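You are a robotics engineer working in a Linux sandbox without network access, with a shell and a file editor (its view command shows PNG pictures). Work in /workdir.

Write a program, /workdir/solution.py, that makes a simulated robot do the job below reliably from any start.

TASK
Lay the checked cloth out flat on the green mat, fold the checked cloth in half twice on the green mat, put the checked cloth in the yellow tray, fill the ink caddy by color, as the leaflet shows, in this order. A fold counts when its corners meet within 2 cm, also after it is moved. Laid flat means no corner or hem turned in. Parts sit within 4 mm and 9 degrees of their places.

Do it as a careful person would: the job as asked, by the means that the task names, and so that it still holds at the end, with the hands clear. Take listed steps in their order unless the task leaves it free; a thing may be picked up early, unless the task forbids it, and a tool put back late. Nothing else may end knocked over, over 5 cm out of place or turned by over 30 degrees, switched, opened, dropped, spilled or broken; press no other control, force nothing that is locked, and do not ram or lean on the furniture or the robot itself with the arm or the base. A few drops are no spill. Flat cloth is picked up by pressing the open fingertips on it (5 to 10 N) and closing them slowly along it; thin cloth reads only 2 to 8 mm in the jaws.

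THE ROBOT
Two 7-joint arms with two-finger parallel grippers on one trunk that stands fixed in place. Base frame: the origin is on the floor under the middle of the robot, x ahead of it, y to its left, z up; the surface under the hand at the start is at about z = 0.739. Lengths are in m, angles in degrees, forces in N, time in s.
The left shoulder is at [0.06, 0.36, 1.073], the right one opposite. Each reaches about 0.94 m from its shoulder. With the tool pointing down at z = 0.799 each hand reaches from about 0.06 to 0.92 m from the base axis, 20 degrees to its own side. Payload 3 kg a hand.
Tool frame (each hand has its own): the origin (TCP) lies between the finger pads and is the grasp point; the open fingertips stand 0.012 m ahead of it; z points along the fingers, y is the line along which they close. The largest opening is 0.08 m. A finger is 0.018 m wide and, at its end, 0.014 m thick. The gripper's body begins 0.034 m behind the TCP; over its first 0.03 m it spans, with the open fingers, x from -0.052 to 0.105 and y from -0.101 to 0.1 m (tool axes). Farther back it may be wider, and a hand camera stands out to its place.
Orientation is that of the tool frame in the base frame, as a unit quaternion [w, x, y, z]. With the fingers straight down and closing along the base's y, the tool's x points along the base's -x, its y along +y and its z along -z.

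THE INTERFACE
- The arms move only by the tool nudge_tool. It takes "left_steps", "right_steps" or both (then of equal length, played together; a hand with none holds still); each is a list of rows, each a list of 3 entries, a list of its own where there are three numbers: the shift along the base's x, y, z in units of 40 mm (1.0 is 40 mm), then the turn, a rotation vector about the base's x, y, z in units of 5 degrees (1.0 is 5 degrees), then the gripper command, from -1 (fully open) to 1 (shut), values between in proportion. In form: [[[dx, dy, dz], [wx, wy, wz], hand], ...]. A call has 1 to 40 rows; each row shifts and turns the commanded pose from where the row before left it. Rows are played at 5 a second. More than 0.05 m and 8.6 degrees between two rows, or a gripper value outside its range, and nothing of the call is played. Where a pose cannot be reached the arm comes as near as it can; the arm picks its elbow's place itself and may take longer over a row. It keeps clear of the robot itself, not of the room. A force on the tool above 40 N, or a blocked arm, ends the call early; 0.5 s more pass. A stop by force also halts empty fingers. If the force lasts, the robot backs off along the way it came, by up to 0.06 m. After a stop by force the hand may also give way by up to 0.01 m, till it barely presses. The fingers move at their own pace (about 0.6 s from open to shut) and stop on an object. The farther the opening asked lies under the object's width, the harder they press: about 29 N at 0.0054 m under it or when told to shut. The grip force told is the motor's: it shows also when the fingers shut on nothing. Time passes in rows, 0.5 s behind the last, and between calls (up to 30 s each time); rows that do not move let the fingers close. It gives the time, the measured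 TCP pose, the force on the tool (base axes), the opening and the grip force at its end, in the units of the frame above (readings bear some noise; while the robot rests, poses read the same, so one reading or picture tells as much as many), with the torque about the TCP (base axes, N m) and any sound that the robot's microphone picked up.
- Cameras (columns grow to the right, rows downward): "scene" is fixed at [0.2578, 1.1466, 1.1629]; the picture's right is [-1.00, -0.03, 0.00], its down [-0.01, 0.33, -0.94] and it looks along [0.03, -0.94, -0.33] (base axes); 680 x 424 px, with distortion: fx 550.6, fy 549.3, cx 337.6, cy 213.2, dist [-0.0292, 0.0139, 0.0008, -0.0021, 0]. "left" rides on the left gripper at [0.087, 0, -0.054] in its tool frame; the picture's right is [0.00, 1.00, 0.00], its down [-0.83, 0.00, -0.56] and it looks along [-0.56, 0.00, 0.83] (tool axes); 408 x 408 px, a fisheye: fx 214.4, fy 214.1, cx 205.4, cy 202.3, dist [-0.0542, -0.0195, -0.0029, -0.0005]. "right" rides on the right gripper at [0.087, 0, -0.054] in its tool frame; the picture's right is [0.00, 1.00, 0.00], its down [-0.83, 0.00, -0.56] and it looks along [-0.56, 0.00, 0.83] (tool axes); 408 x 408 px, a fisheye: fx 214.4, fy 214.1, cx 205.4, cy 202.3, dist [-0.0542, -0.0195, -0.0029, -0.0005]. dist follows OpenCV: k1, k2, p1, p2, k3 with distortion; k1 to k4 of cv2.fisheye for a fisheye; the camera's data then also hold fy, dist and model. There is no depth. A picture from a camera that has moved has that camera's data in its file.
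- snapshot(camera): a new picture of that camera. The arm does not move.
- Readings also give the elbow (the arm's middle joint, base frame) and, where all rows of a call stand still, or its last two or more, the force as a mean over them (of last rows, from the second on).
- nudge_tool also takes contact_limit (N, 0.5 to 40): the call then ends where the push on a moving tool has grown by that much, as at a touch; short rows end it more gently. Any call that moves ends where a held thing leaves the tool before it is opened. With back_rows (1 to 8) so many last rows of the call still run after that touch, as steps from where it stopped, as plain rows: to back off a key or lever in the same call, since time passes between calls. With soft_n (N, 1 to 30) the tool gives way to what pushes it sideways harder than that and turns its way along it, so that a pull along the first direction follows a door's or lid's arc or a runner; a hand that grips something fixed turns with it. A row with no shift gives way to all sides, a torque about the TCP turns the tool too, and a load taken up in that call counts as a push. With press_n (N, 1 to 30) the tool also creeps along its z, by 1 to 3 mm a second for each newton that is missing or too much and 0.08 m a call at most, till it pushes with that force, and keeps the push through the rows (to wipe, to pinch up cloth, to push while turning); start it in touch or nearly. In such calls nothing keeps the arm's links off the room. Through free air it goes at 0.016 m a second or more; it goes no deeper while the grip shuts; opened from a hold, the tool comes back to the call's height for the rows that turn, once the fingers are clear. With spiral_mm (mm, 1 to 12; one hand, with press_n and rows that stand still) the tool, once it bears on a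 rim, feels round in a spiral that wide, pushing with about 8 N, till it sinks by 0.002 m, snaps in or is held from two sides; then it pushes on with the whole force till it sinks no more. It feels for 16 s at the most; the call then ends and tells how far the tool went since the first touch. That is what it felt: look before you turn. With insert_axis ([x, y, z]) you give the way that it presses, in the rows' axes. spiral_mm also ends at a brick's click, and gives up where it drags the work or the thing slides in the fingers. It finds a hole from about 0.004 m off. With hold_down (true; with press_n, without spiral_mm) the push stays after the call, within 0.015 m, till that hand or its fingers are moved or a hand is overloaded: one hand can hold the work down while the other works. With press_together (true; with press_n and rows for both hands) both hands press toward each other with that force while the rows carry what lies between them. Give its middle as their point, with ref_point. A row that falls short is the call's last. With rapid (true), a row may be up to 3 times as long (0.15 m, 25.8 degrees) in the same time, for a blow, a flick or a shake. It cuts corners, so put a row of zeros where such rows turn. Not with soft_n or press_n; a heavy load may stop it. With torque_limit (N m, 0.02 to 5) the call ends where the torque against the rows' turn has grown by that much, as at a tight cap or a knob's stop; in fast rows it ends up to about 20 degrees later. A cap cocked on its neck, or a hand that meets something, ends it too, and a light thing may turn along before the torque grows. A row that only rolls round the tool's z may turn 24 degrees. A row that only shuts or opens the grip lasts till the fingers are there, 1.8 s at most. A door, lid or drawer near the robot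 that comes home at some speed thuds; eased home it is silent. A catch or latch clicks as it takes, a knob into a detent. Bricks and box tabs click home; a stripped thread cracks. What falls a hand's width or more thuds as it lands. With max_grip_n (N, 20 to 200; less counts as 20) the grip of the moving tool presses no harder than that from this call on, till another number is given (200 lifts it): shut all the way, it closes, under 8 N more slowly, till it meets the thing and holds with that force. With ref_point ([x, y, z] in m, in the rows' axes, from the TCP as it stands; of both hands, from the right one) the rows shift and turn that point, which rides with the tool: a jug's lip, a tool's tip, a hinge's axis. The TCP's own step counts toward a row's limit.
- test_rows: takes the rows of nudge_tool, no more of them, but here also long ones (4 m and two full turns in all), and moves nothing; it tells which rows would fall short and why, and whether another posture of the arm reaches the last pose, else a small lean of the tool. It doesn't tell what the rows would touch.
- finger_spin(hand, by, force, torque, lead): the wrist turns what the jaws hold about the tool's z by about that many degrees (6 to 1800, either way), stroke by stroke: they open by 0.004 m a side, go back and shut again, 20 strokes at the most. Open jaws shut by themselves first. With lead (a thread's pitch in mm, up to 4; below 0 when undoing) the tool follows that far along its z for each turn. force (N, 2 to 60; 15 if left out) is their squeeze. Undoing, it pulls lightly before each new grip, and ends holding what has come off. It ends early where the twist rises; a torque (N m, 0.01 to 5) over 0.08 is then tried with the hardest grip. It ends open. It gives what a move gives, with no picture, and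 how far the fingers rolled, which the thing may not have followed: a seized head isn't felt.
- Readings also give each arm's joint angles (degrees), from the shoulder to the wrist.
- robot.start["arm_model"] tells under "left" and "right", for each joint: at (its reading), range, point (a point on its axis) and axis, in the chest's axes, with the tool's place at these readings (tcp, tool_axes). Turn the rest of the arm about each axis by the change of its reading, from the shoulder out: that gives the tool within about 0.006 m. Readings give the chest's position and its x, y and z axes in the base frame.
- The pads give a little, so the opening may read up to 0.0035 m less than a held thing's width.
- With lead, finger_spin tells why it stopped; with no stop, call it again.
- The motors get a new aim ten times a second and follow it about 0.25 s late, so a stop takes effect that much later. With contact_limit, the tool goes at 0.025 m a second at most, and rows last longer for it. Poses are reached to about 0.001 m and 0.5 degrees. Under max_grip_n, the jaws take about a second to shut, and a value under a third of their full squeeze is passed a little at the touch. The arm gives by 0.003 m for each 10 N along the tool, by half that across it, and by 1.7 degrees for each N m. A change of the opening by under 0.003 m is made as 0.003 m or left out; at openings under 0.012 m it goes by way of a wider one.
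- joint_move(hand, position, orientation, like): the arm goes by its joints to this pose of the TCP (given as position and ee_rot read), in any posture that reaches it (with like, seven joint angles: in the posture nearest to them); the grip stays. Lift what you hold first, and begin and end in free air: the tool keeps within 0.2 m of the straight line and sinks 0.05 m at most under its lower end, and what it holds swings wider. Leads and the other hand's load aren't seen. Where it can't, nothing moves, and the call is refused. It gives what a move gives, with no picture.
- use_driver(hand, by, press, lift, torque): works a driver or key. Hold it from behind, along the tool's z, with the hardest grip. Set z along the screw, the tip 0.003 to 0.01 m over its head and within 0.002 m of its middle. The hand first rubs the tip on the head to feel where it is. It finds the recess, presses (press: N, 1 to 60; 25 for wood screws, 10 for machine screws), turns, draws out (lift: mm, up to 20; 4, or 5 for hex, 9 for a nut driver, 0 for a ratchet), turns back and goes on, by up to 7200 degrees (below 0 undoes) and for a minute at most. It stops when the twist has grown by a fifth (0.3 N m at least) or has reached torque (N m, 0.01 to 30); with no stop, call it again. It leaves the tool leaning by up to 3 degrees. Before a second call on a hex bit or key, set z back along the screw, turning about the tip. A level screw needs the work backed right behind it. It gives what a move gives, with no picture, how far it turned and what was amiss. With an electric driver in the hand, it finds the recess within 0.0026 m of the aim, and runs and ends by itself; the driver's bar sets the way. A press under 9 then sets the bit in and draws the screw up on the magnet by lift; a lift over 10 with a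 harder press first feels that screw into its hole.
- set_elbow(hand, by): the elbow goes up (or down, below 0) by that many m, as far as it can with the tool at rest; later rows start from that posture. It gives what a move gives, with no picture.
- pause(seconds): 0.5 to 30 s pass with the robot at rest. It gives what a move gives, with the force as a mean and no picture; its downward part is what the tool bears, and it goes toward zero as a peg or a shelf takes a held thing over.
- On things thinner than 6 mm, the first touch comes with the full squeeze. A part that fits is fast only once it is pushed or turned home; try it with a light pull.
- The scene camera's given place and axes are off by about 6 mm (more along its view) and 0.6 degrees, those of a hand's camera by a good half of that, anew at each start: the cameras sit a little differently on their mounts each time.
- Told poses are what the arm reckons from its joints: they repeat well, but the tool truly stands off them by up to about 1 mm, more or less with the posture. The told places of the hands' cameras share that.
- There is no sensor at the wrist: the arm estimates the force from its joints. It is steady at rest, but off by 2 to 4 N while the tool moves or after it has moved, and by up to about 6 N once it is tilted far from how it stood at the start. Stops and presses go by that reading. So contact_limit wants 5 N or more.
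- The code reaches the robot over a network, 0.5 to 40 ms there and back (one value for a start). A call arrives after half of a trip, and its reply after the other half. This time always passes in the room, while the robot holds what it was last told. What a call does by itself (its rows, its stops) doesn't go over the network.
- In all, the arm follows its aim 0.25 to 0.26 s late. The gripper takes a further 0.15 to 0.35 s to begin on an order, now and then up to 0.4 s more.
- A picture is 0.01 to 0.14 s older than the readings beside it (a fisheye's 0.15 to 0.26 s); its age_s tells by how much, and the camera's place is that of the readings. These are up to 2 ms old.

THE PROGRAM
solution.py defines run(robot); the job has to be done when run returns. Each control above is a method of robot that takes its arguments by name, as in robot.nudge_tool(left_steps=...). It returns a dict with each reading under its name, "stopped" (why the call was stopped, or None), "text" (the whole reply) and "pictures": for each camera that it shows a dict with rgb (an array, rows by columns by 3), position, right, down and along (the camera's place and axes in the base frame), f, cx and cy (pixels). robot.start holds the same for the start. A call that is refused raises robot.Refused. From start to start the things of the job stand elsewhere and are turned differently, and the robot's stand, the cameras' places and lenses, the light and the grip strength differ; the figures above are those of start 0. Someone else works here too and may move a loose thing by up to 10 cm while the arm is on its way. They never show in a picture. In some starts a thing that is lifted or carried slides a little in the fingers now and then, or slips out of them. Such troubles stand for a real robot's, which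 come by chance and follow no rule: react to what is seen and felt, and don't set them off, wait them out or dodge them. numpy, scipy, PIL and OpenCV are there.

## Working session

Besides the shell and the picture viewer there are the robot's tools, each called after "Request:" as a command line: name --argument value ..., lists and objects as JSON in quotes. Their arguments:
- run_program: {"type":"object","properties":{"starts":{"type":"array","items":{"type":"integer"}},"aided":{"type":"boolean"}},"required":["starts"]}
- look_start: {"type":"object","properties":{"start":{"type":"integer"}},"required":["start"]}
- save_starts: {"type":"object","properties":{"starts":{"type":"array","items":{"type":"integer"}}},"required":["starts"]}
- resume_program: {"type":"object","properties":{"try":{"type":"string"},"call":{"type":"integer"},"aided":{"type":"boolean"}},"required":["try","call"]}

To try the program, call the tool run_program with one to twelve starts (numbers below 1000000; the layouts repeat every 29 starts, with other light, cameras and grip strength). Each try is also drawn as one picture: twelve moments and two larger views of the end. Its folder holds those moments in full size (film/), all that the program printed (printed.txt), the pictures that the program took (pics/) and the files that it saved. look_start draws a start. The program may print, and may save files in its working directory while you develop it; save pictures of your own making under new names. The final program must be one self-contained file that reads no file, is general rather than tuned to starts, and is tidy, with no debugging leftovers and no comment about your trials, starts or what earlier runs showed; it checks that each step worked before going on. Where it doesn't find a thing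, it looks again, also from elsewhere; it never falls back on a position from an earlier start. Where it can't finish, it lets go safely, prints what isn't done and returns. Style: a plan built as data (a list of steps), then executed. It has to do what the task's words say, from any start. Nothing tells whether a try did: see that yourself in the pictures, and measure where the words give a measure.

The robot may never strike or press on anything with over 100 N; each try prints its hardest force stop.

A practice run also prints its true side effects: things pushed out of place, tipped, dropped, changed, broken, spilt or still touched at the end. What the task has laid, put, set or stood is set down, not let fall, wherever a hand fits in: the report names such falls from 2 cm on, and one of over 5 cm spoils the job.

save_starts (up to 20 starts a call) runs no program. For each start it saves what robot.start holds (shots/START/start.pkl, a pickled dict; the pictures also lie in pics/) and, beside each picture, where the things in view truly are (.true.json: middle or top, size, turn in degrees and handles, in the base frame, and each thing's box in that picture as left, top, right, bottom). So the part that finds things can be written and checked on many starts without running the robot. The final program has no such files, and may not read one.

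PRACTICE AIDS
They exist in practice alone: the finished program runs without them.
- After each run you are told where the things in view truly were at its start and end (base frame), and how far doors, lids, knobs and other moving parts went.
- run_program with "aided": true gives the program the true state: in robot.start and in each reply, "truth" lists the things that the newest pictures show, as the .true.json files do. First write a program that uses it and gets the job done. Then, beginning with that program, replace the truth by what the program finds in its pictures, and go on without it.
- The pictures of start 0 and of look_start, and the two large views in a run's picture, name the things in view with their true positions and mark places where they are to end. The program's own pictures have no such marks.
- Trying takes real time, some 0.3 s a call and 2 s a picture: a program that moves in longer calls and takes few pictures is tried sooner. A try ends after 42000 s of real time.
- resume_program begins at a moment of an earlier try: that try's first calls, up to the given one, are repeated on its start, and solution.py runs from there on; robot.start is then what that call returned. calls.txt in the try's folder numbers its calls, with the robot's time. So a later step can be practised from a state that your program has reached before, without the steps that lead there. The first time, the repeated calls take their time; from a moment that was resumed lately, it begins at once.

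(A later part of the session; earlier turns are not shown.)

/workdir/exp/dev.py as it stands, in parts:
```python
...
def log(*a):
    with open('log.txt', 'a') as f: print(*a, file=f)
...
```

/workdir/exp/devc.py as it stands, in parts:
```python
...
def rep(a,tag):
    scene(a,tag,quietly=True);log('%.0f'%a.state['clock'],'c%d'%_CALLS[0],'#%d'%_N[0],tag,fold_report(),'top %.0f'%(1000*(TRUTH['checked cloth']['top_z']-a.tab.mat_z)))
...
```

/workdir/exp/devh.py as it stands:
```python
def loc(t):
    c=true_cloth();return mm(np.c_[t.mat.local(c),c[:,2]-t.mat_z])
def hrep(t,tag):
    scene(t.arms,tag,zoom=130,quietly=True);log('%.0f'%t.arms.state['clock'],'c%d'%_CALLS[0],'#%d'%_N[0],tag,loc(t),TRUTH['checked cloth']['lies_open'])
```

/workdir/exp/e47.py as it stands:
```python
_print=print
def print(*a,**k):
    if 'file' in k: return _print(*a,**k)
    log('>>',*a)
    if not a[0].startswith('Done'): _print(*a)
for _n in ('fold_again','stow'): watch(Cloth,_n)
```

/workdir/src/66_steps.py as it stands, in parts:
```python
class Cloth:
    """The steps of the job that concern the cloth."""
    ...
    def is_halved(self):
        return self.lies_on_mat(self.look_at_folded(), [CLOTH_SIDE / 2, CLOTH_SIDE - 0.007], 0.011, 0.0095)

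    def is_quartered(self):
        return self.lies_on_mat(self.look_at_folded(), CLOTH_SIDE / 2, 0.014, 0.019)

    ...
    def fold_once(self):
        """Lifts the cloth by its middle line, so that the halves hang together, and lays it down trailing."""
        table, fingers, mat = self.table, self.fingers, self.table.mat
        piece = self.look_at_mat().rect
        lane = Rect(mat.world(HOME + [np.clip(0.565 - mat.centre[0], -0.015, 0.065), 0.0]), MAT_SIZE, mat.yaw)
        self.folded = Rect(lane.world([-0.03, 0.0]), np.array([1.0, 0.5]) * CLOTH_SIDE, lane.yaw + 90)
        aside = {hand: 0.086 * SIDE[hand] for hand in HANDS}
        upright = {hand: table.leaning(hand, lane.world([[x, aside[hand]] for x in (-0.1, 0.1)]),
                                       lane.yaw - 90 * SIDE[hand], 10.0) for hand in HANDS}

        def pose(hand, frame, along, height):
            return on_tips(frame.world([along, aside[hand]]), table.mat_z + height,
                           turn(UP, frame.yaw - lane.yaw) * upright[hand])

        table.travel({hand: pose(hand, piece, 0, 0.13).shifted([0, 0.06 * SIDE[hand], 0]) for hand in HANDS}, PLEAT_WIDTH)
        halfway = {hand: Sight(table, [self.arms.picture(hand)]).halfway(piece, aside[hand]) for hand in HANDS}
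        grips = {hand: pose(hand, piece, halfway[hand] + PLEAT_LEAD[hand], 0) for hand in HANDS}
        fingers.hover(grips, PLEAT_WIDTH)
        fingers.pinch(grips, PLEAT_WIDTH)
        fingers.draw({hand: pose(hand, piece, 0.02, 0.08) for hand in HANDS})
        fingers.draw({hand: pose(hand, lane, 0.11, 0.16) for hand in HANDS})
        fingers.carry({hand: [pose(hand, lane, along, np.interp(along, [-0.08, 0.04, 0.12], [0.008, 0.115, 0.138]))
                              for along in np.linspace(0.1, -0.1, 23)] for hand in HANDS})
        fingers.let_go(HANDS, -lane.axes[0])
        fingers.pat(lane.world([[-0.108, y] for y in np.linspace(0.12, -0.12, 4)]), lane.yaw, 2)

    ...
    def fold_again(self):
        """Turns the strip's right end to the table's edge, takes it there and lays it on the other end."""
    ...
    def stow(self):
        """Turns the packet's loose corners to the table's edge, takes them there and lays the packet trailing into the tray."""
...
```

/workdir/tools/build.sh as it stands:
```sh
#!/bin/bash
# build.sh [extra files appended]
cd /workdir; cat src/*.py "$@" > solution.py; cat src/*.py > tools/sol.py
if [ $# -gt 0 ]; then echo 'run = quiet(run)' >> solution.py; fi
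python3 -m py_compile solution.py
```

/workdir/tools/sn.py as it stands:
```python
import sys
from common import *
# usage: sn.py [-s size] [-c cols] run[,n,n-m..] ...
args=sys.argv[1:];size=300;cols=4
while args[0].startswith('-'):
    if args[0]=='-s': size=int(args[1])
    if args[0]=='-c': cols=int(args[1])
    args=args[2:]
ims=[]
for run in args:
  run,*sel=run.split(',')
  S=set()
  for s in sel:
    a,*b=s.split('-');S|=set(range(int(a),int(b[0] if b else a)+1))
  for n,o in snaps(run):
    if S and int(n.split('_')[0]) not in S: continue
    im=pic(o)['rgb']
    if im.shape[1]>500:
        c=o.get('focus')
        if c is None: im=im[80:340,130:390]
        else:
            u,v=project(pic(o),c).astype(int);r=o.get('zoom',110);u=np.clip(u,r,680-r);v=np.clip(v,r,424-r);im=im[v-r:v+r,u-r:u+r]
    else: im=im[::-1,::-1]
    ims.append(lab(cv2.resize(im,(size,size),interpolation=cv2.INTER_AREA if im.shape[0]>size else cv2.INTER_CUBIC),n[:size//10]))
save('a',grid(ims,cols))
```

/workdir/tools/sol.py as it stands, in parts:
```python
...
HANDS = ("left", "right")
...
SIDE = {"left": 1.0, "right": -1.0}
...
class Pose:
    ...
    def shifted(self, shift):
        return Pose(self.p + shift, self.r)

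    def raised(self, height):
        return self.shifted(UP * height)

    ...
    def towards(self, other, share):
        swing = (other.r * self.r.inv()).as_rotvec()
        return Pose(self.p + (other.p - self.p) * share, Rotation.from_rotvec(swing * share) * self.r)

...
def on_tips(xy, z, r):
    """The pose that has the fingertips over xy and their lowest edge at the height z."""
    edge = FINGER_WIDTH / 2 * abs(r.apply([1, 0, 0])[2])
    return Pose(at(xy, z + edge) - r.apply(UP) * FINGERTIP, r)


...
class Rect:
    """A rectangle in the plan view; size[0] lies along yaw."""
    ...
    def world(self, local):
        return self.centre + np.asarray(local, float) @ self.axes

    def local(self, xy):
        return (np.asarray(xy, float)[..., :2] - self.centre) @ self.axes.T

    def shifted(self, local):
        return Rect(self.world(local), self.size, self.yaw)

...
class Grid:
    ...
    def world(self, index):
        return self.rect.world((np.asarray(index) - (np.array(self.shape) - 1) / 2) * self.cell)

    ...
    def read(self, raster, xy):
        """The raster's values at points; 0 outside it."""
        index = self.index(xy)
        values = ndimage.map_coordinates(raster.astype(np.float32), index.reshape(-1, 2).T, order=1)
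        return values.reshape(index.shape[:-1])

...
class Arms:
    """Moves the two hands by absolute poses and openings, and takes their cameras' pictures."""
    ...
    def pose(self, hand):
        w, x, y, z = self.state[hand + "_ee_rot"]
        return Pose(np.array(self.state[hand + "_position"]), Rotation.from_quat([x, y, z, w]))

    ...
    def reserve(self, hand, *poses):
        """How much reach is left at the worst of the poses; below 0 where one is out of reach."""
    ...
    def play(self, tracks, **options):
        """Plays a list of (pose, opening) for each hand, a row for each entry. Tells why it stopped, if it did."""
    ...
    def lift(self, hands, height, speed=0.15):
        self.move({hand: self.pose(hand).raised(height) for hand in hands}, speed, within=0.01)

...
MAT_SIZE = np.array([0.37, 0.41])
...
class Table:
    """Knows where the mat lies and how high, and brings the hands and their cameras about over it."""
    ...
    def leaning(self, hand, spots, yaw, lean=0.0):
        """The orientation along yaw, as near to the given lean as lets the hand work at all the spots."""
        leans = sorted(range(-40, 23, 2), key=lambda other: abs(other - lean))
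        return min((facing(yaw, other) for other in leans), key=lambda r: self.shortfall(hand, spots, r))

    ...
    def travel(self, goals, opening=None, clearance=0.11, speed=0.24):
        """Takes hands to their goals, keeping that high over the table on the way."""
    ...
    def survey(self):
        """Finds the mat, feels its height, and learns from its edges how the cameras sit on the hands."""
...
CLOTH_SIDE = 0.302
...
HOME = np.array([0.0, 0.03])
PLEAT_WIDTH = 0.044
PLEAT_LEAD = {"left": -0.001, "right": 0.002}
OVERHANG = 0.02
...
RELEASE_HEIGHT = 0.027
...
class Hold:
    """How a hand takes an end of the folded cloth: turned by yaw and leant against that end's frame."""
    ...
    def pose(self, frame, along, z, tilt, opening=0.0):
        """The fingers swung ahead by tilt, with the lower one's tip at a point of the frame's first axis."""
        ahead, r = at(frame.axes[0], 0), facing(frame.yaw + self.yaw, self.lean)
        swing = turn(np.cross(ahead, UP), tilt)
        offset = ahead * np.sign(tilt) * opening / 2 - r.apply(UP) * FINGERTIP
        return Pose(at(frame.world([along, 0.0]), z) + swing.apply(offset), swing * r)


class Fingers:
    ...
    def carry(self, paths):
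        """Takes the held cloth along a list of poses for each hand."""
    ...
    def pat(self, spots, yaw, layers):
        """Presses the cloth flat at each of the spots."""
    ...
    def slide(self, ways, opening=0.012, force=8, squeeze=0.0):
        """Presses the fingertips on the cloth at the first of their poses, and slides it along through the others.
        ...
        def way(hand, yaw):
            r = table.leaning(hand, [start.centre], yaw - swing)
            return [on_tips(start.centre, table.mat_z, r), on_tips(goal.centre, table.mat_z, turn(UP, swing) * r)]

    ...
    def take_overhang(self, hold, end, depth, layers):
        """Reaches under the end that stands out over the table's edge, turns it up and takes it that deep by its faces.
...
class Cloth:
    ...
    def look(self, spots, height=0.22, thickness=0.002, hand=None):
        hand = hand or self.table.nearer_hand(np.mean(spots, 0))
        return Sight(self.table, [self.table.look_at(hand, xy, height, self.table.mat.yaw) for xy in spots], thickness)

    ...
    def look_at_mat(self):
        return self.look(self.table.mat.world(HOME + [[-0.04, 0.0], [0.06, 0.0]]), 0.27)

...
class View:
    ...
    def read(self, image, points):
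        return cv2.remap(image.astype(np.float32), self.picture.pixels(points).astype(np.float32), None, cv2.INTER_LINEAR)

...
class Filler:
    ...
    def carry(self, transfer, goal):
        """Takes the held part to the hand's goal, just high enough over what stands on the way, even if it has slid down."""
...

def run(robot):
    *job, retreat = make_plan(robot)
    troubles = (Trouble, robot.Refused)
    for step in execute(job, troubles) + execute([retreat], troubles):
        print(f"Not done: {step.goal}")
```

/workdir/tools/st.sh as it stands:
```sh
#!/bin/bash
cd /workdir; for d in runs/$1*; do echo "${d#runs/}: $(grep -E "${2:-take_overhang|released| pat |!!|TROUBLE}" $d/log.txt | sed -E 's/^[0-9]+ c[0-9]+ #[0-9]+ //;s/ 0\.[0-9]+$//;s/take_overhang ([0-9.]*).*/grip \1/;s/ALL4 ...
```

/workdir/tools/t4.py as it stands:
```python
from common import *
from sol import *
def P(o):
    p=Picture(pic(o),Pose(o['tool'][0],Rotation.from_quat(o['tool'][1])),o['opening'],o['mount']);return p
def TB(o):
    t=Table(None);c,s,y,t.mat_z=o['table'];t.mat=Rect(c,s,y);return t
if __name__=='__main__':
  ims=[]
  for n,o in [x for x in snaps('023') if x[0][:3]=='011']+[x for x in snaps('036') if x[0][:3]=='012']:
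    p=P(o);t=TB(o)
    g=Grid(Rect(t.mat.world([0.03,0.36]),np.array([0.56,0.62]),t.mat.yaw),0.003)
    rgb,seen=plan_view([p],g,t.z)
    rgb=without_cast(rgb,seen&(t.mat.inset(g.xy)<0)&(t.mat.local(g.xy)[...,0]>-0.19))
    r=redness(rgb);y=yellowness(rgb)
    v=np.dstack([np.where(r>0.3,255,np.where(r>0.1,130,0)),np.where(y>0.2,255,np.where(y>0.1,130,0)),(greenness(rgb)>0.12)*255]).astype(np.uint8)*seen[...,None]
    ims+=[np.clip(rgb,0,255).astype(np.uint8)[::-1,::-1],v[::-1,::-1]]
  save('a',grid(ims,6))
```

View /workdir/v/a.png

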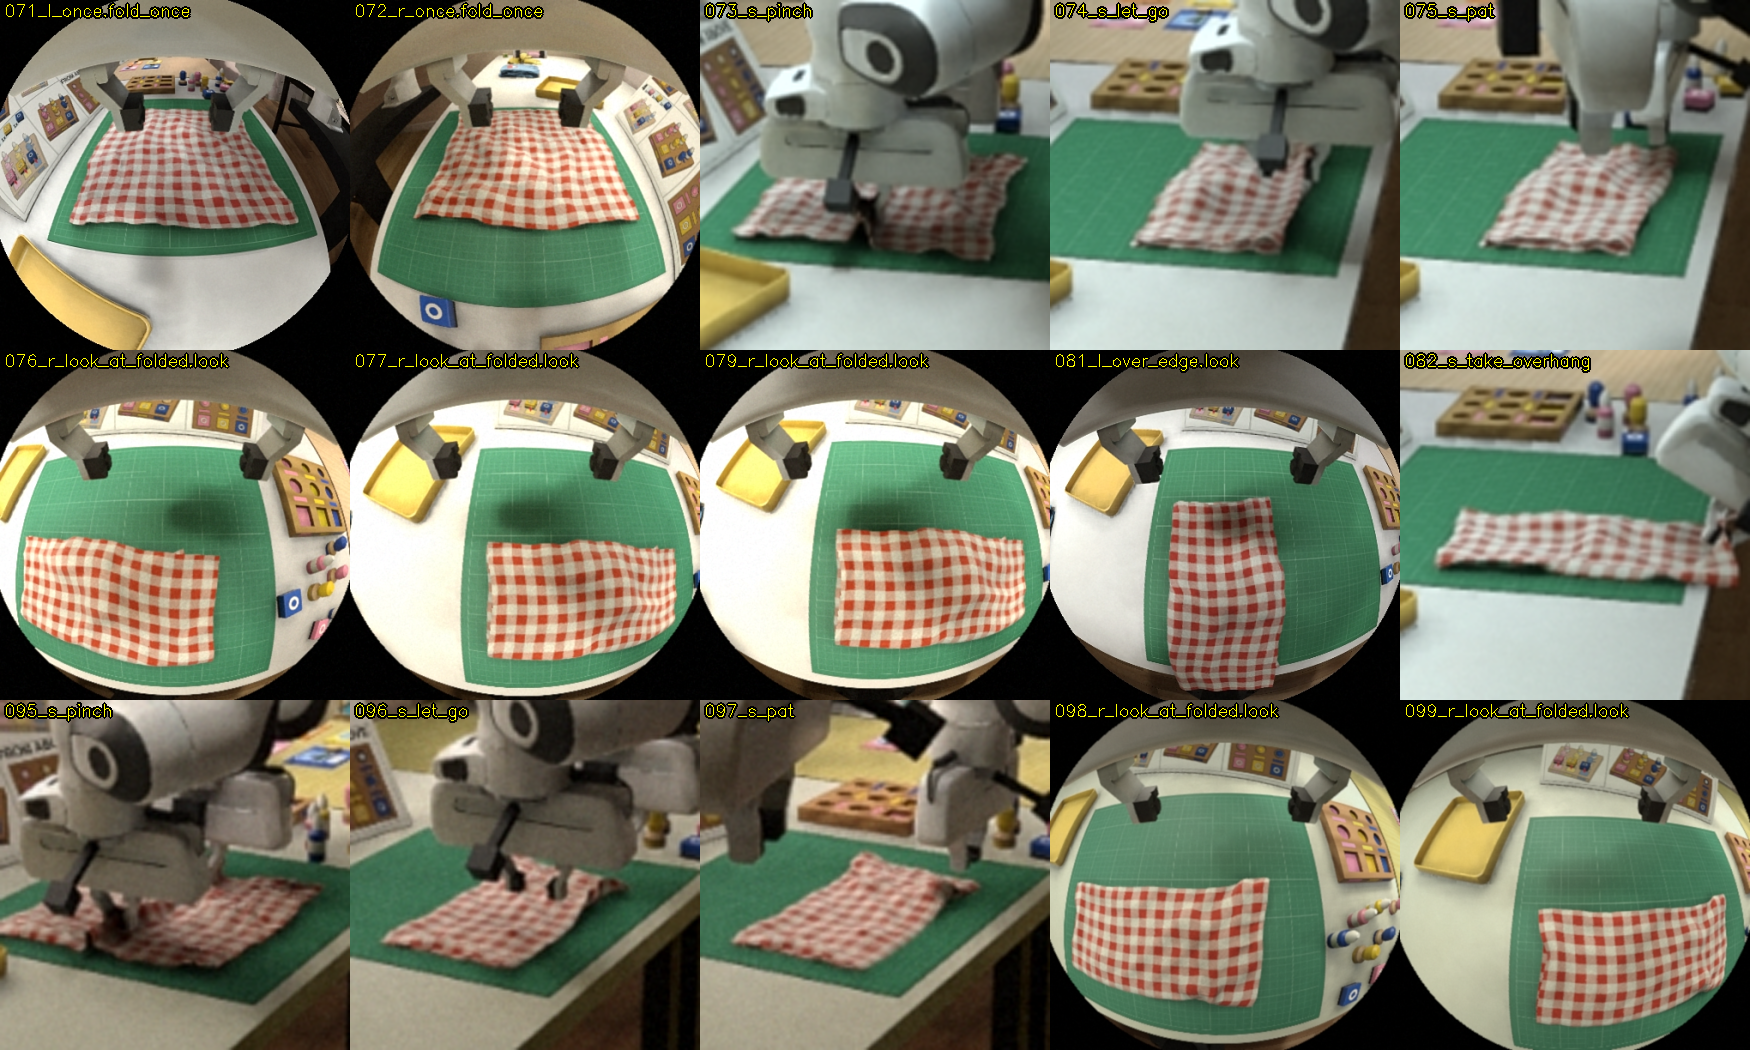

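```bash
cd /workdir && for d in runs/1[45][0-9]_* runs/162*; do [ -f $d/log.txt ] && grep -B2 " pat HALF" $d/log.txt | grep -E "pinch|pat" | sed -E 's/^[0-9]+ c[0-9]+ #//; s/top.*//' | paste -sd' ' | sed "s|^.|${d#runs/} &|" | grep . | cut -c1-170; done; cat tools/hv2.py
```

```text
147_start15 27 pinch 2.1 2.1 sides [252, 295, 237, 280]  29 pat HALF [[0,23,-18],[11,3,-15]] 
150_start33 53 pinch 2.2 2.2 sides [294, 260, 300, 239]  55 pat HALF [[-7,-13,-5],[18,-18,1]] 
151_start301 24 pinch 2.1 2.1 sides [256, 303, 263, 300]  26 pat HALF [[7,3,-2],[-5,-6,-1]] 
151_start302 24 pinch 2.0 2.0 sides [268, 302, 264, 302]  26 pat HALF [[11,2,-2],[3,1,-1]] 
151_start303 26 pinch 2.2 2.2 sides [260, 302, 263, 300]  28 pat HALF [[9,4,-2],[-4,-2,-1]] 
151_start304 24 pinch 2.0 2.2 sides [265, 302, 265, 300]  26 pat HALF [[7,3,-2],[0,0,-2]] 
152_start306 26 pinch 2.0 2.0 sides [263, 303, 264, 302]  28 pat HALF [[7,5,-2],[-4,-3,-1]] 
152_start307 26 pinch 2.0 2.0 sides [269, 303, 264, 301]  28 pat HALF [[11,2,-2],[1,-1,-2]] 
152_start308 26 pinch 2.0 2.2 sides [265, 303, 265, 302]  28 pat HALF [[11,3,-2],[1,1,-2]] 
152_start309 26 pinch 2.0 2.0 sides [267, 303, 266, 302]  28 pat HALF [[12,2,-2],[3,1,-2]] 
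152_start311 26 pinch 2.2 2.2 sides [266, 303, 264, 301]  28 pat HALF [[7,2,-2],[-1,-2,-1]] 
152_start312 29 pinch 2.2 2.2 sides [260, 302, 263, 300]  31 pat HALF [[9,7,-2],[-2,0,-1]] 
152_start313 29 pinch 1.9 1.9 sides [263, 303, 262, 301]  31 pat HALF [[8,5,-2],[-3,-2,-1]] 
152_start315 26 pinch 2.1 2.1 sides [264, 303, 265, 301]  28 pat HALF [[9,5,-2],[1,0,-2]] 
152_start316 27 pinch 1.9 2.2 sides [260, 303, 265, 300]  29 pat HALF [[9,5,-1],[-4,-3,0]] 
152_start318 26 pinch 2.2 2.2 sides [261, 303, 262, 299]  28 pat HALF [[11,2,-2],[-4,-6,-1]] 
159_start102    !! 1192.8 fold_once._w.pat s 114 pat HALF [[-2,1,-2],[-8,-13,-11]] 
159_start44 95 pinch 2.0 1.9 sides [258, 299, 260, 287]  97 pat HALF [[23,-29,4],[1,6,1]] 
159_start73 80 pinch 2.1 2.1 sides [293, 255, 287, 252]  82 pat HALF [[13,3,8],[15,1,10]] 
162_start4 73 pinch 1.9 2.2 sides [258, 291, 241, 295]  75 pat HALF [[5,2,-11],[10,42,-4]] 
import sys,glob,pickle,re
from t4 import *
ims=[]
for run in sys.argv[1:]:
    d='/workdir/runs/'+run
    fs=sorted(glob.glob(d+'/snap*'));k=[i for i,f in enumerate(fs) if 'fold_once' in f][0]
    o=pickle.load(open(fs[k],'rb'));t=TB(o)
    C=lambda o:t.mat.local(np.array({x['name']:x for x in o['truth']}['checked cloth']['own_corners']))
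    c=C(o);m=c.mean(0);order=[int(np.argmax((c-m)@v)) for v in ([-1,1],[-1,-1],[1,-1],[1,1])]
    c1=C(pickle.load(open([f for f in fs[k:] if 'pinch' in f][0],'rb')))
    c2=C(pickle.load(open([f for f in fs[k:] if 's_pat' in f][0],'rb')))[order]
    mv=((c1-c)[order]*1000).round().astype(int)
    L=open(d+'/log.txt').read();op=re.findall(r'pinch ([\d.]+ [\d.]+) sides',L)[-1:]
    print(run,order,'pinch move NL,NR,FR,FL x',mv[:,0],'y',mv[:,1],'err L',((c2[3]-c2[0])*1000).round(),'R',((c2[2]-c2[1])*1000).round(),op)
    for f in fs[k:k+2]: ims.append(cv2.resize(pic(pickle.load(open(f,'rb')))['rgb'][::-1,::-1][90:290,50:360],(372,240)))
save('a',grid(ims[:12],4))
```

```bash
cd /workdir && grep -E "square_up" runs/162_start4/log.txt | cut -c1-80; grep -E "unpleat" runs/162_start44/log.txt runs/162_start33/log.txt | cut -c1-100 | head -16; python3 - <<'E'
import re
s=open('src/66_steps.py').read()
f=re.search(r'    def fold_once.*?(?=\n    def )',s,re.S)[0]
f=f.replace('0.086 * SIDE','ASIDE * SIDE').replace('[along, aside[hand]]), table.mat_z + height','[along, aside[hand] + TAUT * SIDE[hand] * (0 < height != 0.13)]), table.mat_z + height')
open('exp/e85.py','w').write('class _F:\n'+f+'''
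Cloth.fold_once=_F.fold_once
ASIDE=0.124;TAUT=0.003;PLEAT_WIDTH=0.041;PLEAT_LEAD={'left':0.001,'right':0.001}
''')
open('exp/e86.py','w').write('''def run(robot):
    a=Arms(robot);t=Table(a);t.survey();c=Cloth(t);c.creased=True
    c.fold_once();log(c.is_halved());c.fold_again();log(c.is_quartered());c.stow()
''')
E
tools/build.sh exp/dev.py exp/devh.py exp/devc.py exp/e47.py exp/e85.py exp/e86.py
```

```text
628 c293 #66 square_up [[-144,182,4],[-137,-111,1],[153,-118,5],[149,180,11]] 0.
runs/162_start44/log.txt:154 c66 #18 unpleat 4.9 sides [237, 274, 222, 199] top 47 0.42
runs/162_start44/log.txt:222 c90 #22 unpleat 2.6 sides [216, 279, 235, 180] top 32 0.64
runs/162_start44/log.txt:237 c98 #24 unpleat sides [216, 289, 238, 180] top 32 0.66
runs/162_start44/log.txt:323 c133 #30 unpleat 2.2 sides [249, 228, 201, 89] top 44 0.55
runs/162_start44/log.txt:333 c141 #32 unpleat sides [255, 250, 198, 85] top 29 0.59
runs/162_start44/log.txt:431 c175 #38 unpleat 2.6 sides [265, 224, 80, 202] top 39 0.6
runs/162_start44/log.txt:441 c183 #40 unpleat sides [273, 241, 79, 202] top 21 0.65
runs/162_start44/log.txt:529 c219 #46 unpleat 2.4 sides [150, 279, 126, 138] top 43 0.51
runs/162_start44/log.txt:598 c242 #50 unpleat 2.6 sides [275, 239, 123, 241] top 36 0.55
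runs/162_start44/log.txt:608 c250 #52 unpleat sides [275, 239, 123, 241] top 27 0.57
runs/162_start33/log.txt:148 c67 #18 unpleat 3.0 sides [143, 285, 227, 239] top 44 0.45
runs/162_start33/log.txt:215 c90 #22 unpleat 2.6 sides [257, 206, 220, 211] top 32 0.61
runs/162_start33/log.txt:229 c98 #24 unpleat sides [257, 239, 221, 211] top 28 0.62
runs/162_start33/log.txt:315 c131 #30 unpleat 2.6 sides [257, 279, 220, 275] top 41 0.78
runs/162_start33/log.txt:325 c139 #32 unpleat sides [279, 278, 221, 270] top 26 0.84
```

Request:
resume_program --try "162_start4" --call 293 --aided true

```text
start 4: the program ran to its end; ended at 832 s after 116 calls; force stops 0; side effects: ink cloth is still touched; picture: runs/163_start4/film.png
truly, at the start (base frame, m): checked cloth middle [0.459, 0.283, 0.761], its own corners [[0.43, 0.4, 0.743], [0.415, 0.201, 0.745], [0.528, 0.315, 0.743], [0.445, 0.331, 0.752]], 25% lying open; green mat top [0.61, -0.038, 0.744], turned -83.0 degrees; yellow tray top [0.729, 0.317, 0.746], turned -102.0 degrees; pink ink cube middle [0.5, -0.355, 0.753], turned -6.0 degrees; pink dauber middle [0.592, -0.385, 0.768], turned -74.0 degrees; pink ink refill middle [0.61, -0.32, 0.772], turned -174.0 degrees; yellow ink cube middle [0.474, -0.425, 0.753], turned 15.0 degrees; yellow dauber middle [0.569, -0.329, 0.768], turned -80.0 degrees; yellow ink refill middle [0.499, -0.478, 0.772], turned 162.0 degrees; blue ink cube middle [0.558, -0.269, 0.753], turned 104.0 degrees; blue dauber middle [0.641, -0.384, 0.768], turned 95.0 degrees; blue ink refill middle [0.518, -0.402, 0.772], turned 6.0 degrees; oak ink caddy middle [0.744, -0.349, 0.753], turned -83.0 degrees; yellow tray middle [0.729, 0.317, 0.756], turned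 -102.0 degrees; folded blue baby t-shirt middle [0.537, 0.552, 0.771]; folded blue baby t-shirt middle [0.532, 0.546, 0.752]
truly, at the end (base frame, m): checked cloth middle [0.491, -0.024, 0.753], its own corners [[0.39, -0.066, 0.784], [0.511, 0.139, 0.768], [0.413, -0.08, 0.758], [0.416, -0.046, 0.778]], 35% lying open; green mat top [0.61, -0.038, 0.744], turned -83.0 degrees; yellow tray top [0.729, 0.317, 0.746], turned -102.0 degrees; pink ink cube middle [0.5, -0.355, 0.753], turned -6.0 degrees; pink dauber middle [0.592, -0.385, 0.768], turned -74.0 degrees; pink ink refill middle [0.61, -0.32, 0.772], turned -174.0 degrees; yellow ink cube middle [0.474, -0.425, 0.753], turned 15.0 degrees; yellow dauber middle [0.569, -0.329, 0.768], turned -80.0 degrees; yellow ink refill middle [0.499, -0.478, 0.772], turned 162.0 degrees; blue ink cube middle [0.558, -0.269, 0.753], turned 104.0 degrees; blue dauber middle [0.641, -0.384, 0.768], turned 95.0 degrees; blue ink refill middle [0.518, -0.402, 0.772], turned 6.0 degrees; oak ink caddy middle [0.744, -0.349, 0.753], turned -83.0 degrees
CRASH Trouble('the fingers did not catch all layers of the cloth') [('stow', 1355), ('_t', 2365), ('_w', 2318), ('take_overhang', 960)]
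```

```bash
cd /workdir && grep -v sight runs/163_start4/log.txt | cut -c1-140
```

```text
660 c19 #5 pinch 2.4 2.2 sides [255, 295, 258, 297] top 29 0.85
672 c25 #6 let_go HALF [[-5,37,-12],[43,34,4]] top 22 0.53
690 c32 #7 pat HALF [[-4,36,-12],[44,34,7]] top 15 0.53
False
   hold left -90 0 0.09 -26
717 c48 #12 slide HALF [[37,5,-12],[35,-47,13]] top 15 0.53
   follow [1,4] 2.0
739 c62 #14 take_overhang 1.9 HALF [[36,5,-12],[21,-51,-27]] top 37 0.53
   tilt 30
752 c67 #16 fold_again sides [37, 263, 240, 42] top 34 0.37
False
   hold left -90 0 0.00 20
787 c86 #22 slide sides [40, 261, 239, 42] top 33 0.38
   follow [8,10] 2.1
802 c97 #24 slide sides [41, 262, 240, 42] top 32 0.38
   follow [1,-1] -0.6
832 c114 #26 take_overhang 2.4 sides [33, 238, 240, 39] top 40 0.35
   tilt 30
832 c116 #28 stow 2.4 sides [33, 238, 240, 39] top 40 0.35
>> CRASH Trouble('the fingers did not catch all layers of the cloth') [('stow', 1355), ('_t', 2365), ('_w', 2318), ('take_overhang', 960)]
```

```bash
cd /workdir/tools; python3 sn.py -s 350 -c 5 163_start4,5-9,13-17
```

```text
(no output)
```

View /workdir/v/a.png

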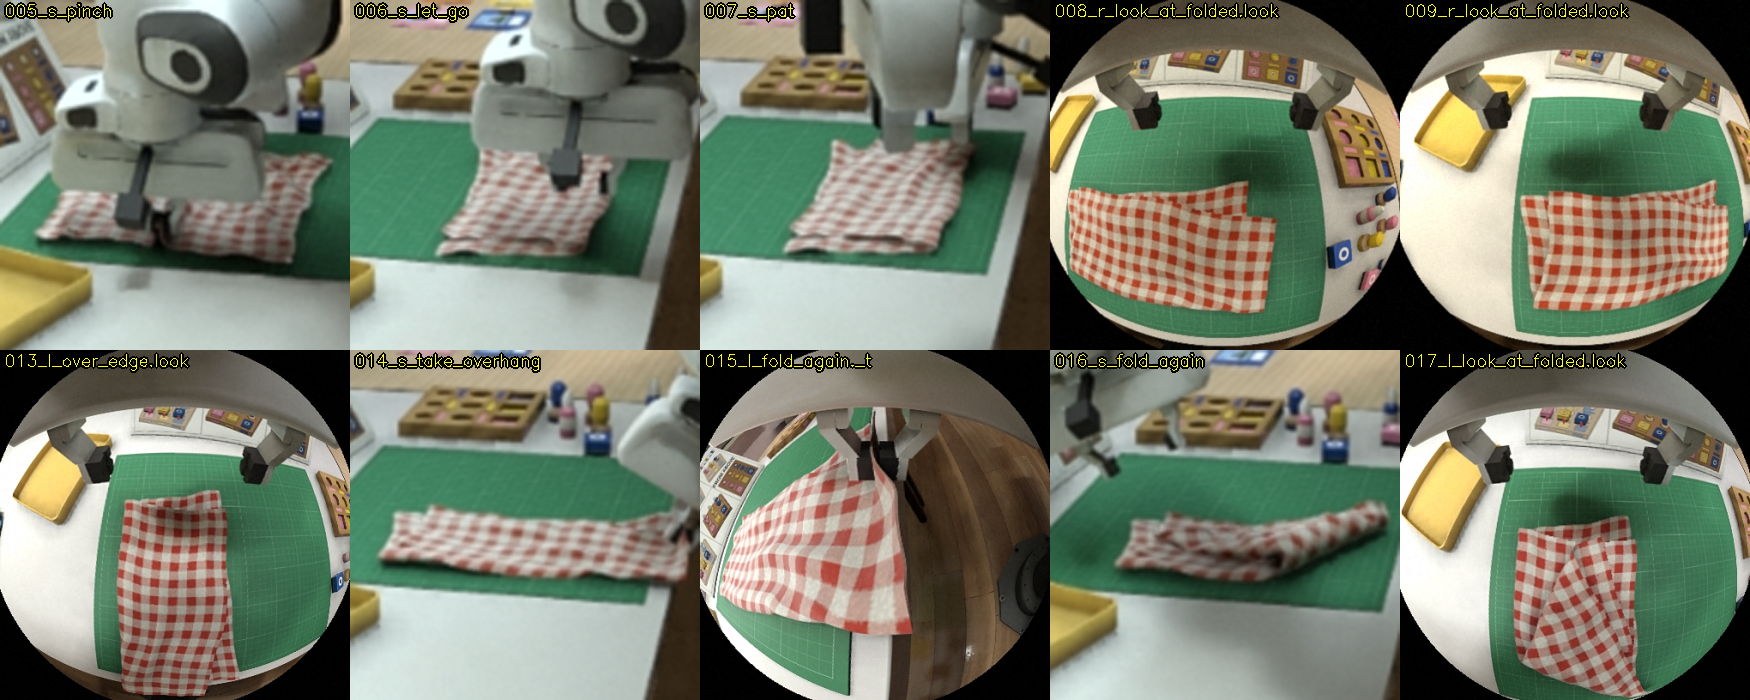

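```bash
cd /workdir && cat > exp/e85.py <<'E'
INSET=0.03;FWD=0.0;ARC=0.09
class _F:
    def fold_once(self):
        table, fingers, arms, mat = self.table, self.fingers, self.arms, self.table.mat
        sight, ways = self.look_at_mat(), {}
        lane = mat.shifted([table.edge - OVERHANG, HOME[1]])
        for hand, corner in zip(HANDS, sight.corners()[[1, 2]]):
            inward = np.array([0.06, -0.025 * SIDE[hand]])
            spots = [corner + inward @ sight.rect.axes, lane.world(inward + [0, SIDE[hand] * (CLOTH_SIDE / 2 + 0.002)])]
            r = table.leaning(hand, spots, mat.yaw - 90 * SIDE[hand])
            ways[hand] = [on_tips(xy, table.mat_z, r) for xy in spots]
        table.travel({hand: way[0].shifted([0, 0.05 * SIDE[hand], 0.12]) for hand, way in ways.items()})
        fingers.slide(ways)
        sight = self.look(lane.world([[0.08, 0.0], [0.22, 0.0]]), 0.27)
        hrep(table,'out')
        corners, z = sight.corners(), table.mat_z + RELEASE_HEIGHT - 0.004
        holds, goals, tilts = {}, {}, {}
        for hand, near, far in zip(HANDS, corners[[1, 2]], corners[[0, 3]]):
            hold = holds[hand] = Hold(hand, -90 * SIDE[hand], 0)
            end = Rect(near, MAT_SIZE, mat.yaw).shifted([0, -INSET * SIDE[hand]])
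            bite = fingers.take_overhang(hold, end, OVERHANG + 0.001, 1)
            goals[hand] = Rect(far, MAT_SIZE, mat.yaw).shifted([FWD - bite, -INSET * SIDE[hand]])
            tilts[hand] = next((tilt for tilt in (-34, -26, -18, -10) if arms.reserve(hand, hold.pose(goals[hand], 0.06, z, tilt, 0.06)) > 0.01), -2)
            log('   bite', bite, tilts[hand])
        fingers.carry({hand: [arms.pose(hand).towards(holds[hand].pose(goals[hand], 0.0, z, tilts[hand]), share).raised(ARC * np.sin(np.pi * share))
                              for share in np.sin(np.linspace(0.1, np.pi / 2, 28)) ** 2] for hand in HANDS})
        hrep(table,'over')
        arms.play({hand: [(holds[hand].pose(goals[hand], opening, z, tilts[hand], opening), opening)
                          for opening in np.linspace(0.012, 0.06, 11).repeat(2)] for hand in HANDS})
        arms.lift(HANDS, 0.05)
        hrep(table,'open');rep(arms,'open')
        self.folded = Rect(lane.world([0.75 * CLOTH_SIDE, 0.0]), np.array([1.0, 0.5]) * CLOTH_SIDE, lane.yaw + 90)
        fingers.pat(lane.world([[CLOTH_SIDE / 2 + 0.008, y] for y in np.linspace(0.12, -0.12, 4)]), lane.yaw, 2)
Cloth.fold_once=_F.fold_once
E
cat > exp/e86.py <<'E'
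def run(robot):
    a=Arms(robot);t=Table(a);t.survey();c=Cloth(t);c.creased=True
    c.fold_once()
    if c.is_halved():
        c.fold_again()
        if c.is_quartered(): c.stow()
E
tools/build.sh exp/dev.py exp/devh.py exp/devc.py exp/e47.py exp/e85.py exp/e86.py
```

```text
(no output)
```

Request:
resume_program --try "162_start4" --call 293 --aided true

```text
start 4: the program ran to its end; ended at 673 s after 32 calls; force stops 1, the hardest at 54 N; side effects: ink cloth is still touched; picture: runs/164_start4/film.png
truly, at the start (base frame, m): checked cloth middle [0.459, 0.283, 0.761], its own corners [[0.43, 0.4, 0.743], [0.415, 0.201, 0.745], [0.528, 0.315, 0.743], [0.445, 0.331, 0.752]], 25% lying open; green mat top [0.61, -0.038, 0.744], turned -83.0 degrees; yellow tray top [0.729, 0.317, 0.746], turned -102.0 degrees; pink ink cube middle [0.5, -0.355, 0.753], turned -6.0 degrees; pink dauber middle [0.592, -0.385, 0.768], turned -74.0 degrees; pink ink refill middle [0.61, -0.32, 0.772], turned -174.0 degrees; yellow ink cube middle [0.474, -0.425, 0.753], turned 15.0 degrees; yellow dauber middle [0.569, -0.329, 0.768], turned -80.0 degrees; yellow ink refill middle [0.499, -0.478, 0.772], turned 162.0 degrees; blue ink cube middle [0.558, -0.269, 0.753], turned 104.0 degrees; blue dauber middle [0.641, -0.384, 0.768], turned 95.0 degrees; blue ink refill middle [0.518, -0.402, 0.772], turned 6.0 degrees; oak ink caddy middle [0.744, -0.349, 0.753], turned -83.0 degrees; yellow tray middle [0.729, 0.317, 0.756], turned -102.0 degrees; folded blue baby t-shirt middle [0.537, 0.552, 0.771]; folded blue baby t-shirt middle [0.532, 0.546, 0.752]
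truly, at the end (base frame, m): checked cloth middle [0.532, -0.022, 0.747], its own corners [[0.364, 0.114, 0.745], [0.402, -0.176, 0.731], [0.691, -0.157, 0.749], [0.657, 0.138, 0.755]], 96% lying open; green mat top [0.61, -0.038, 0.744], turned -83.0 degrees; yellow tray top [0.729, 0.317, 0.746], turned -102.0 degrees; pink ink cube middle [0.5, -0.355, 0.753], turned -6.0 degrees; pink dauber middle [0.592, -0.385, 0.768], turned -74.0 degrees; pink ink refill middle [0.61, -0.32, 0.772], turned -174.0 degrees; yellow ink cube middle [0.474, -0.425, 0.753], turned 15.0 degrees; yellow dauber middle [0.569, -0.329, 0.768], turned -80.0 degrees; yellow ink refill middle [0.499, -0.478, 0.772], turned 162.0 degrees; blue ink cube middle [0.558, -0.269, 0.753], turned 104.0 degrees; blue dauber middle [0.641, -0.384, 0.768], turned 95.0 degrees; blue ink refill middle [0.518, -0.402, 0.772], turned 6.0 degrees; yellow tray middle [0.729, 0.317, 0.756], turned -102.0 degrees; oak ink caddy middle [0.744, -0.349, 0.753], turned -83.0 degrees
CRASH Trouble('a hand met something on its way') [('_t', 2365), ('_w', 2318), ('take_overhang', 956), ('move', 390)]
```

```bash
cd /workdir && cat runs/164_start4/log.txt | cut -c1-140; cd tools; python3 sn.py -s 300 -c 6 164_start4,4,7,9,11,12,14,15,16,20,21,23,24
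```

```text
   sight [1, 2] at [13,28] size [288,294] yaw -0.6 area 0.94 gaps [3,5,5,1]
652 c16 #3 slide 11.8 11.5 sides [293, 293, 290, 296] top 11 0.97
   sight [4, 5] at [-58,23] size [256,298] yaw -1.0 area 0.84 gaps [2,4,14,1]
663 c24 #6 out [[-224,182,0],[-223,-111,-13],[66,-127,5],[69,169,11]] 0.97
   !! 673.4 take_overhang.move.glide stopped in row 4 (left hand): the force on the tool passed its limit at 54 N (the readings are from aft
673 c31 #7 take_overhang sides [294, 292, 290, 297] top 11 0.96
   tilt 28
>> CRASH Trouble('a hand met something on its way') [('_t', 2365), ('_w', 2318), ('take_overhang', 956), ('move', 390)]
```

View /workdir/v/a.png

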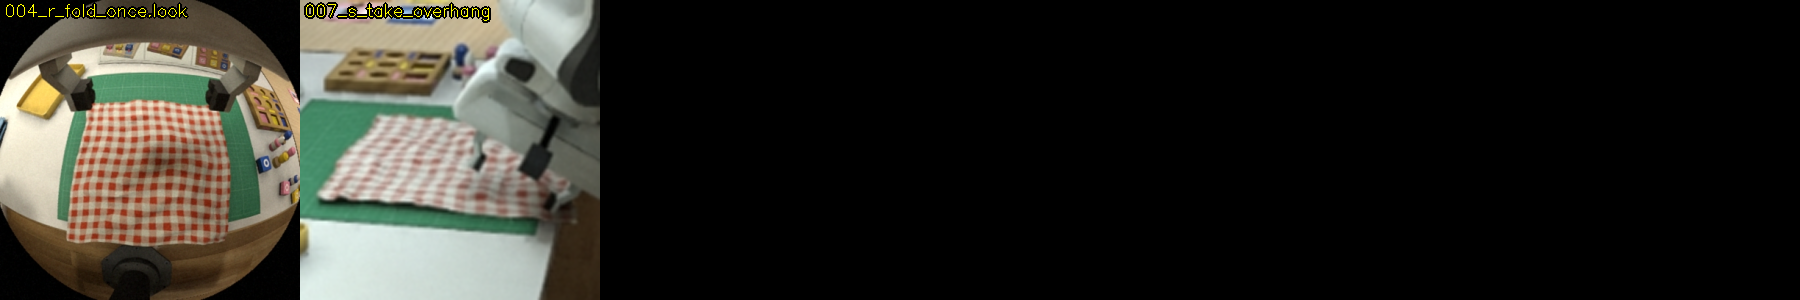

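```bash
cd /workdir && python3 - <<'E'
s=open('exp/e85.py').read()
s=s.replace("end = Rect(near, MAT_SIZE, mat.yaw).shifted([0, -INSET * SIDE[hand]])","end = lane.shifted([0, lane.local(near)[1] - INSET * SIDE[hand]])")
open('exp/e85.py','w').write(s)
E
tools/build.sh exp/dev.py exp/devh.py exp/devc.py exp/e47.py exp/e85.py exp/e86.py
```

```text
(no output)
```

Request:
resume_program --try "162_start4" --call 293 --aided true

```text
start 4: the program ran to its end; ended at 864 s after 138 calls; force stops 0; side effects: none; picture: runs/165_start4/film.png
truly, at the start (base frame, m): checked cloth middle [0.459, 0.283, 0.761], its own corners [[0.43, 0.4, 0.743], [0.415, 0.201, 0.745], [0.528, 0.315, 0.743], [0.445, 0.331, 0.752]], 25% lying open; green mat top [0.61, -0.038, 0.744], turned -83.0 degrees; yellow tray top [0.729, 0.317, 0.746], turned -102.0 degrees; pink ink cube middle [0.5, -0.355, 0.753], turned -6.0 degrees; pink dauber middle [0.592, -0.385, 0.768], turned -74.0 degrees; pink ink refill middle [0.61, -0.32, 0.772], turned -174.0 degrees; yellow ink cube middle [0.474, -0.425, 0.753], turned 15.0 degrees; yellow dauber middle [0.569, -0.329, 0.768], turned -80.0 degrees; yellow ink refill middle [0.499, -0.478, 0.772], turned 162.0 degrees; blue ink cube middle [0.558, -0.269, 0.753], turned 104.0 degrees; blue dauber middle [0.641, -0.384, 0.768], turned 95.0 degrees; blue ink refill middle [0.518, -0.402, 0.772], turned 6.0 degrees; oak ink caddy middle [0.744, -0.349, 0.753], turned -83.0 degrees; yellow tray middle [0.729, 0.317, 0.756], turned -102.0 degrees; folded blue baby t-shirt middle [0.537, 0.552, 0.771]; folded blue baby t-shirt middle [0.532, 0.546, 0.752]
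truly, at the end (base frame, m): checked cloth middle [0.735, 0.319, 0.757], its own corners [[0.658, 0.264, 0.747], [0.656, 0.262, 0.75], [0.648, 0.263, 0.748], [0.662, 0.272, 0.747]], 27% lying open; green mat top [0.61, -0.038, 0.744], turned -83.0 degrees; yellow tray top [0.729, 0.317, 0.746], turned -102.0 degrees; pink ink cube middle [0.5, -0.355, 0.753], turned -6.0 degrees; pink dauber middle [0.592, -0.385, 0.768], turned -74.0 degrees; pink ink refill middle [0.61, -0.32, 0.772], turned -174.0 degrees; yellow ink cube middle [0.474, -0.425, 0.753], turned 15.0 degrees; yellow dauber middle [0.569, -0.329, 0.768], turned -80.0 degrees; yellow ink refill middle [0.499, -0.478, 0.772], turned 162.0 degrees; blue ink cube middle [0.558, -0.269, 0.753], turned 104.0 degrees; blue dauber middle [0.641, -0.384, 0.768], turned 95.0 degrees; blue ink refill middle [0.518, -0.402, 0.772], turned 6.0 degrees; yellow tray middle [0.729, 0.317, 0.756], turned -102.0 degrees; folded blue baby t-shirt middle [0.537, 0.552, 0.771]; folded blue baby t-shirt middle [0.532, 0.546, 0.752]; ink caddy leaflet middle [0.929, -0.032, 0.875], turned -89.0 degrees
```

```bash
cd /workdir && cat runs/165_start4/log.txt | cut -c1-140; cd tools; python3 sn.py -s 300 -c 6 165_start4,7,8,9,11,12,14,15,16,20,21,23,24
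```

```text
   sight [1, 2] at [12,29] size [287,294] yaw -0.7 area 0.94 gaps [4,5,4,1]
651 c16 #3 slide 11.8 11.5 sides [294, 293, 290, 297] top 11 0.96
   sight [4, 5] at [-58,22] size [255,297] yaw -1.0 area 0.84 gaps [2,5,14,0]
663 c24 #6 out [[-225,181,0],[-223,-112,-13],[66,-128,5],[69,169,11]] 0.96
680 c35 #7 take_overhang 1.9 sides [279, 294, 289, 297] top 28 0.95
   tilt 30
   bite 0.0415 -34
693 c47 #9 take_overhang 1.9 2.2 sides [279, 287, 282, 297] top 35 0.93
   tilt 25
   bite 0.0395 -26
700 c50 #11 over [[38,174,41],[36,-128,47],[70,-126,4],[63,169,10]] 0.51
706 c53 #12 open [[61,177,6],[67,-113,7],[70,-125,4],[65,171,6]] 0.52
706 c54 #13 open HALF [[-4,7,0],[-3,11,3]] top 17
723 c59 #14 pat HALF [[-5,7,0],[-6,11,2]] top 14 0.52
   sight [15, 16] at [-15,23] size [146,291] yaw 0.3 area 0.48 gaps [4,5,3,1]
   hold left -90 0 0.09 -26
   sight [17, 18] at [-15,23] size [147,293] yaw 0.2 area 0.48 gaps [4,5,3,1]
750 c75 #19 slide HALF [[7,4,0],[10,6,7]] top 14 0.51
   sight [20] at [-58,95] size [254,147] yaw 1.8 area 0.42 gaps [5,5,3,4]
   follow [1,5] 1.9
771 c89 #21 take_overhang 2.9 HALF [[7,4,0],[14,5,6]] top 32 0.5
   tilt 30
784 c94 #23 fold_again ALL4 9 [[0,-6,0],[-8,-5,-1],[-1,-1,-1]] x672 top 29 0.26
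   sight [24] at [0,97] size [155,153] yaw 1.3 area 0.27 gaps [1,2,1,5]
   hold left -90 0 0.00 20
   sight [27] at [0,98] size [155,153] yaw 1.4 area 0.27 gaps [2,3,1,6]
823 c113 #28 slide ALL4 9 [[-4,6,-1],[1,9,-1],[0,1,-1]] x382 top 28 0.28
   sight [29] at [-119,2] size [152,153] yaw 44.6 area 0.25 gaps [1,41,1,3]
   follow [3,1] -0.1
843 c127 #30 take_overhang 4.1 ALL4 28 [[-4,6,9],[7,11,-16],[2,3,-6]] x393 top 46 0.26
   tilt 30
864 c138 #33 stow ALL4 17 [[-8,-1,-2],[4,11,-3],[2,2,-3]] x589 top 32 0.27
```

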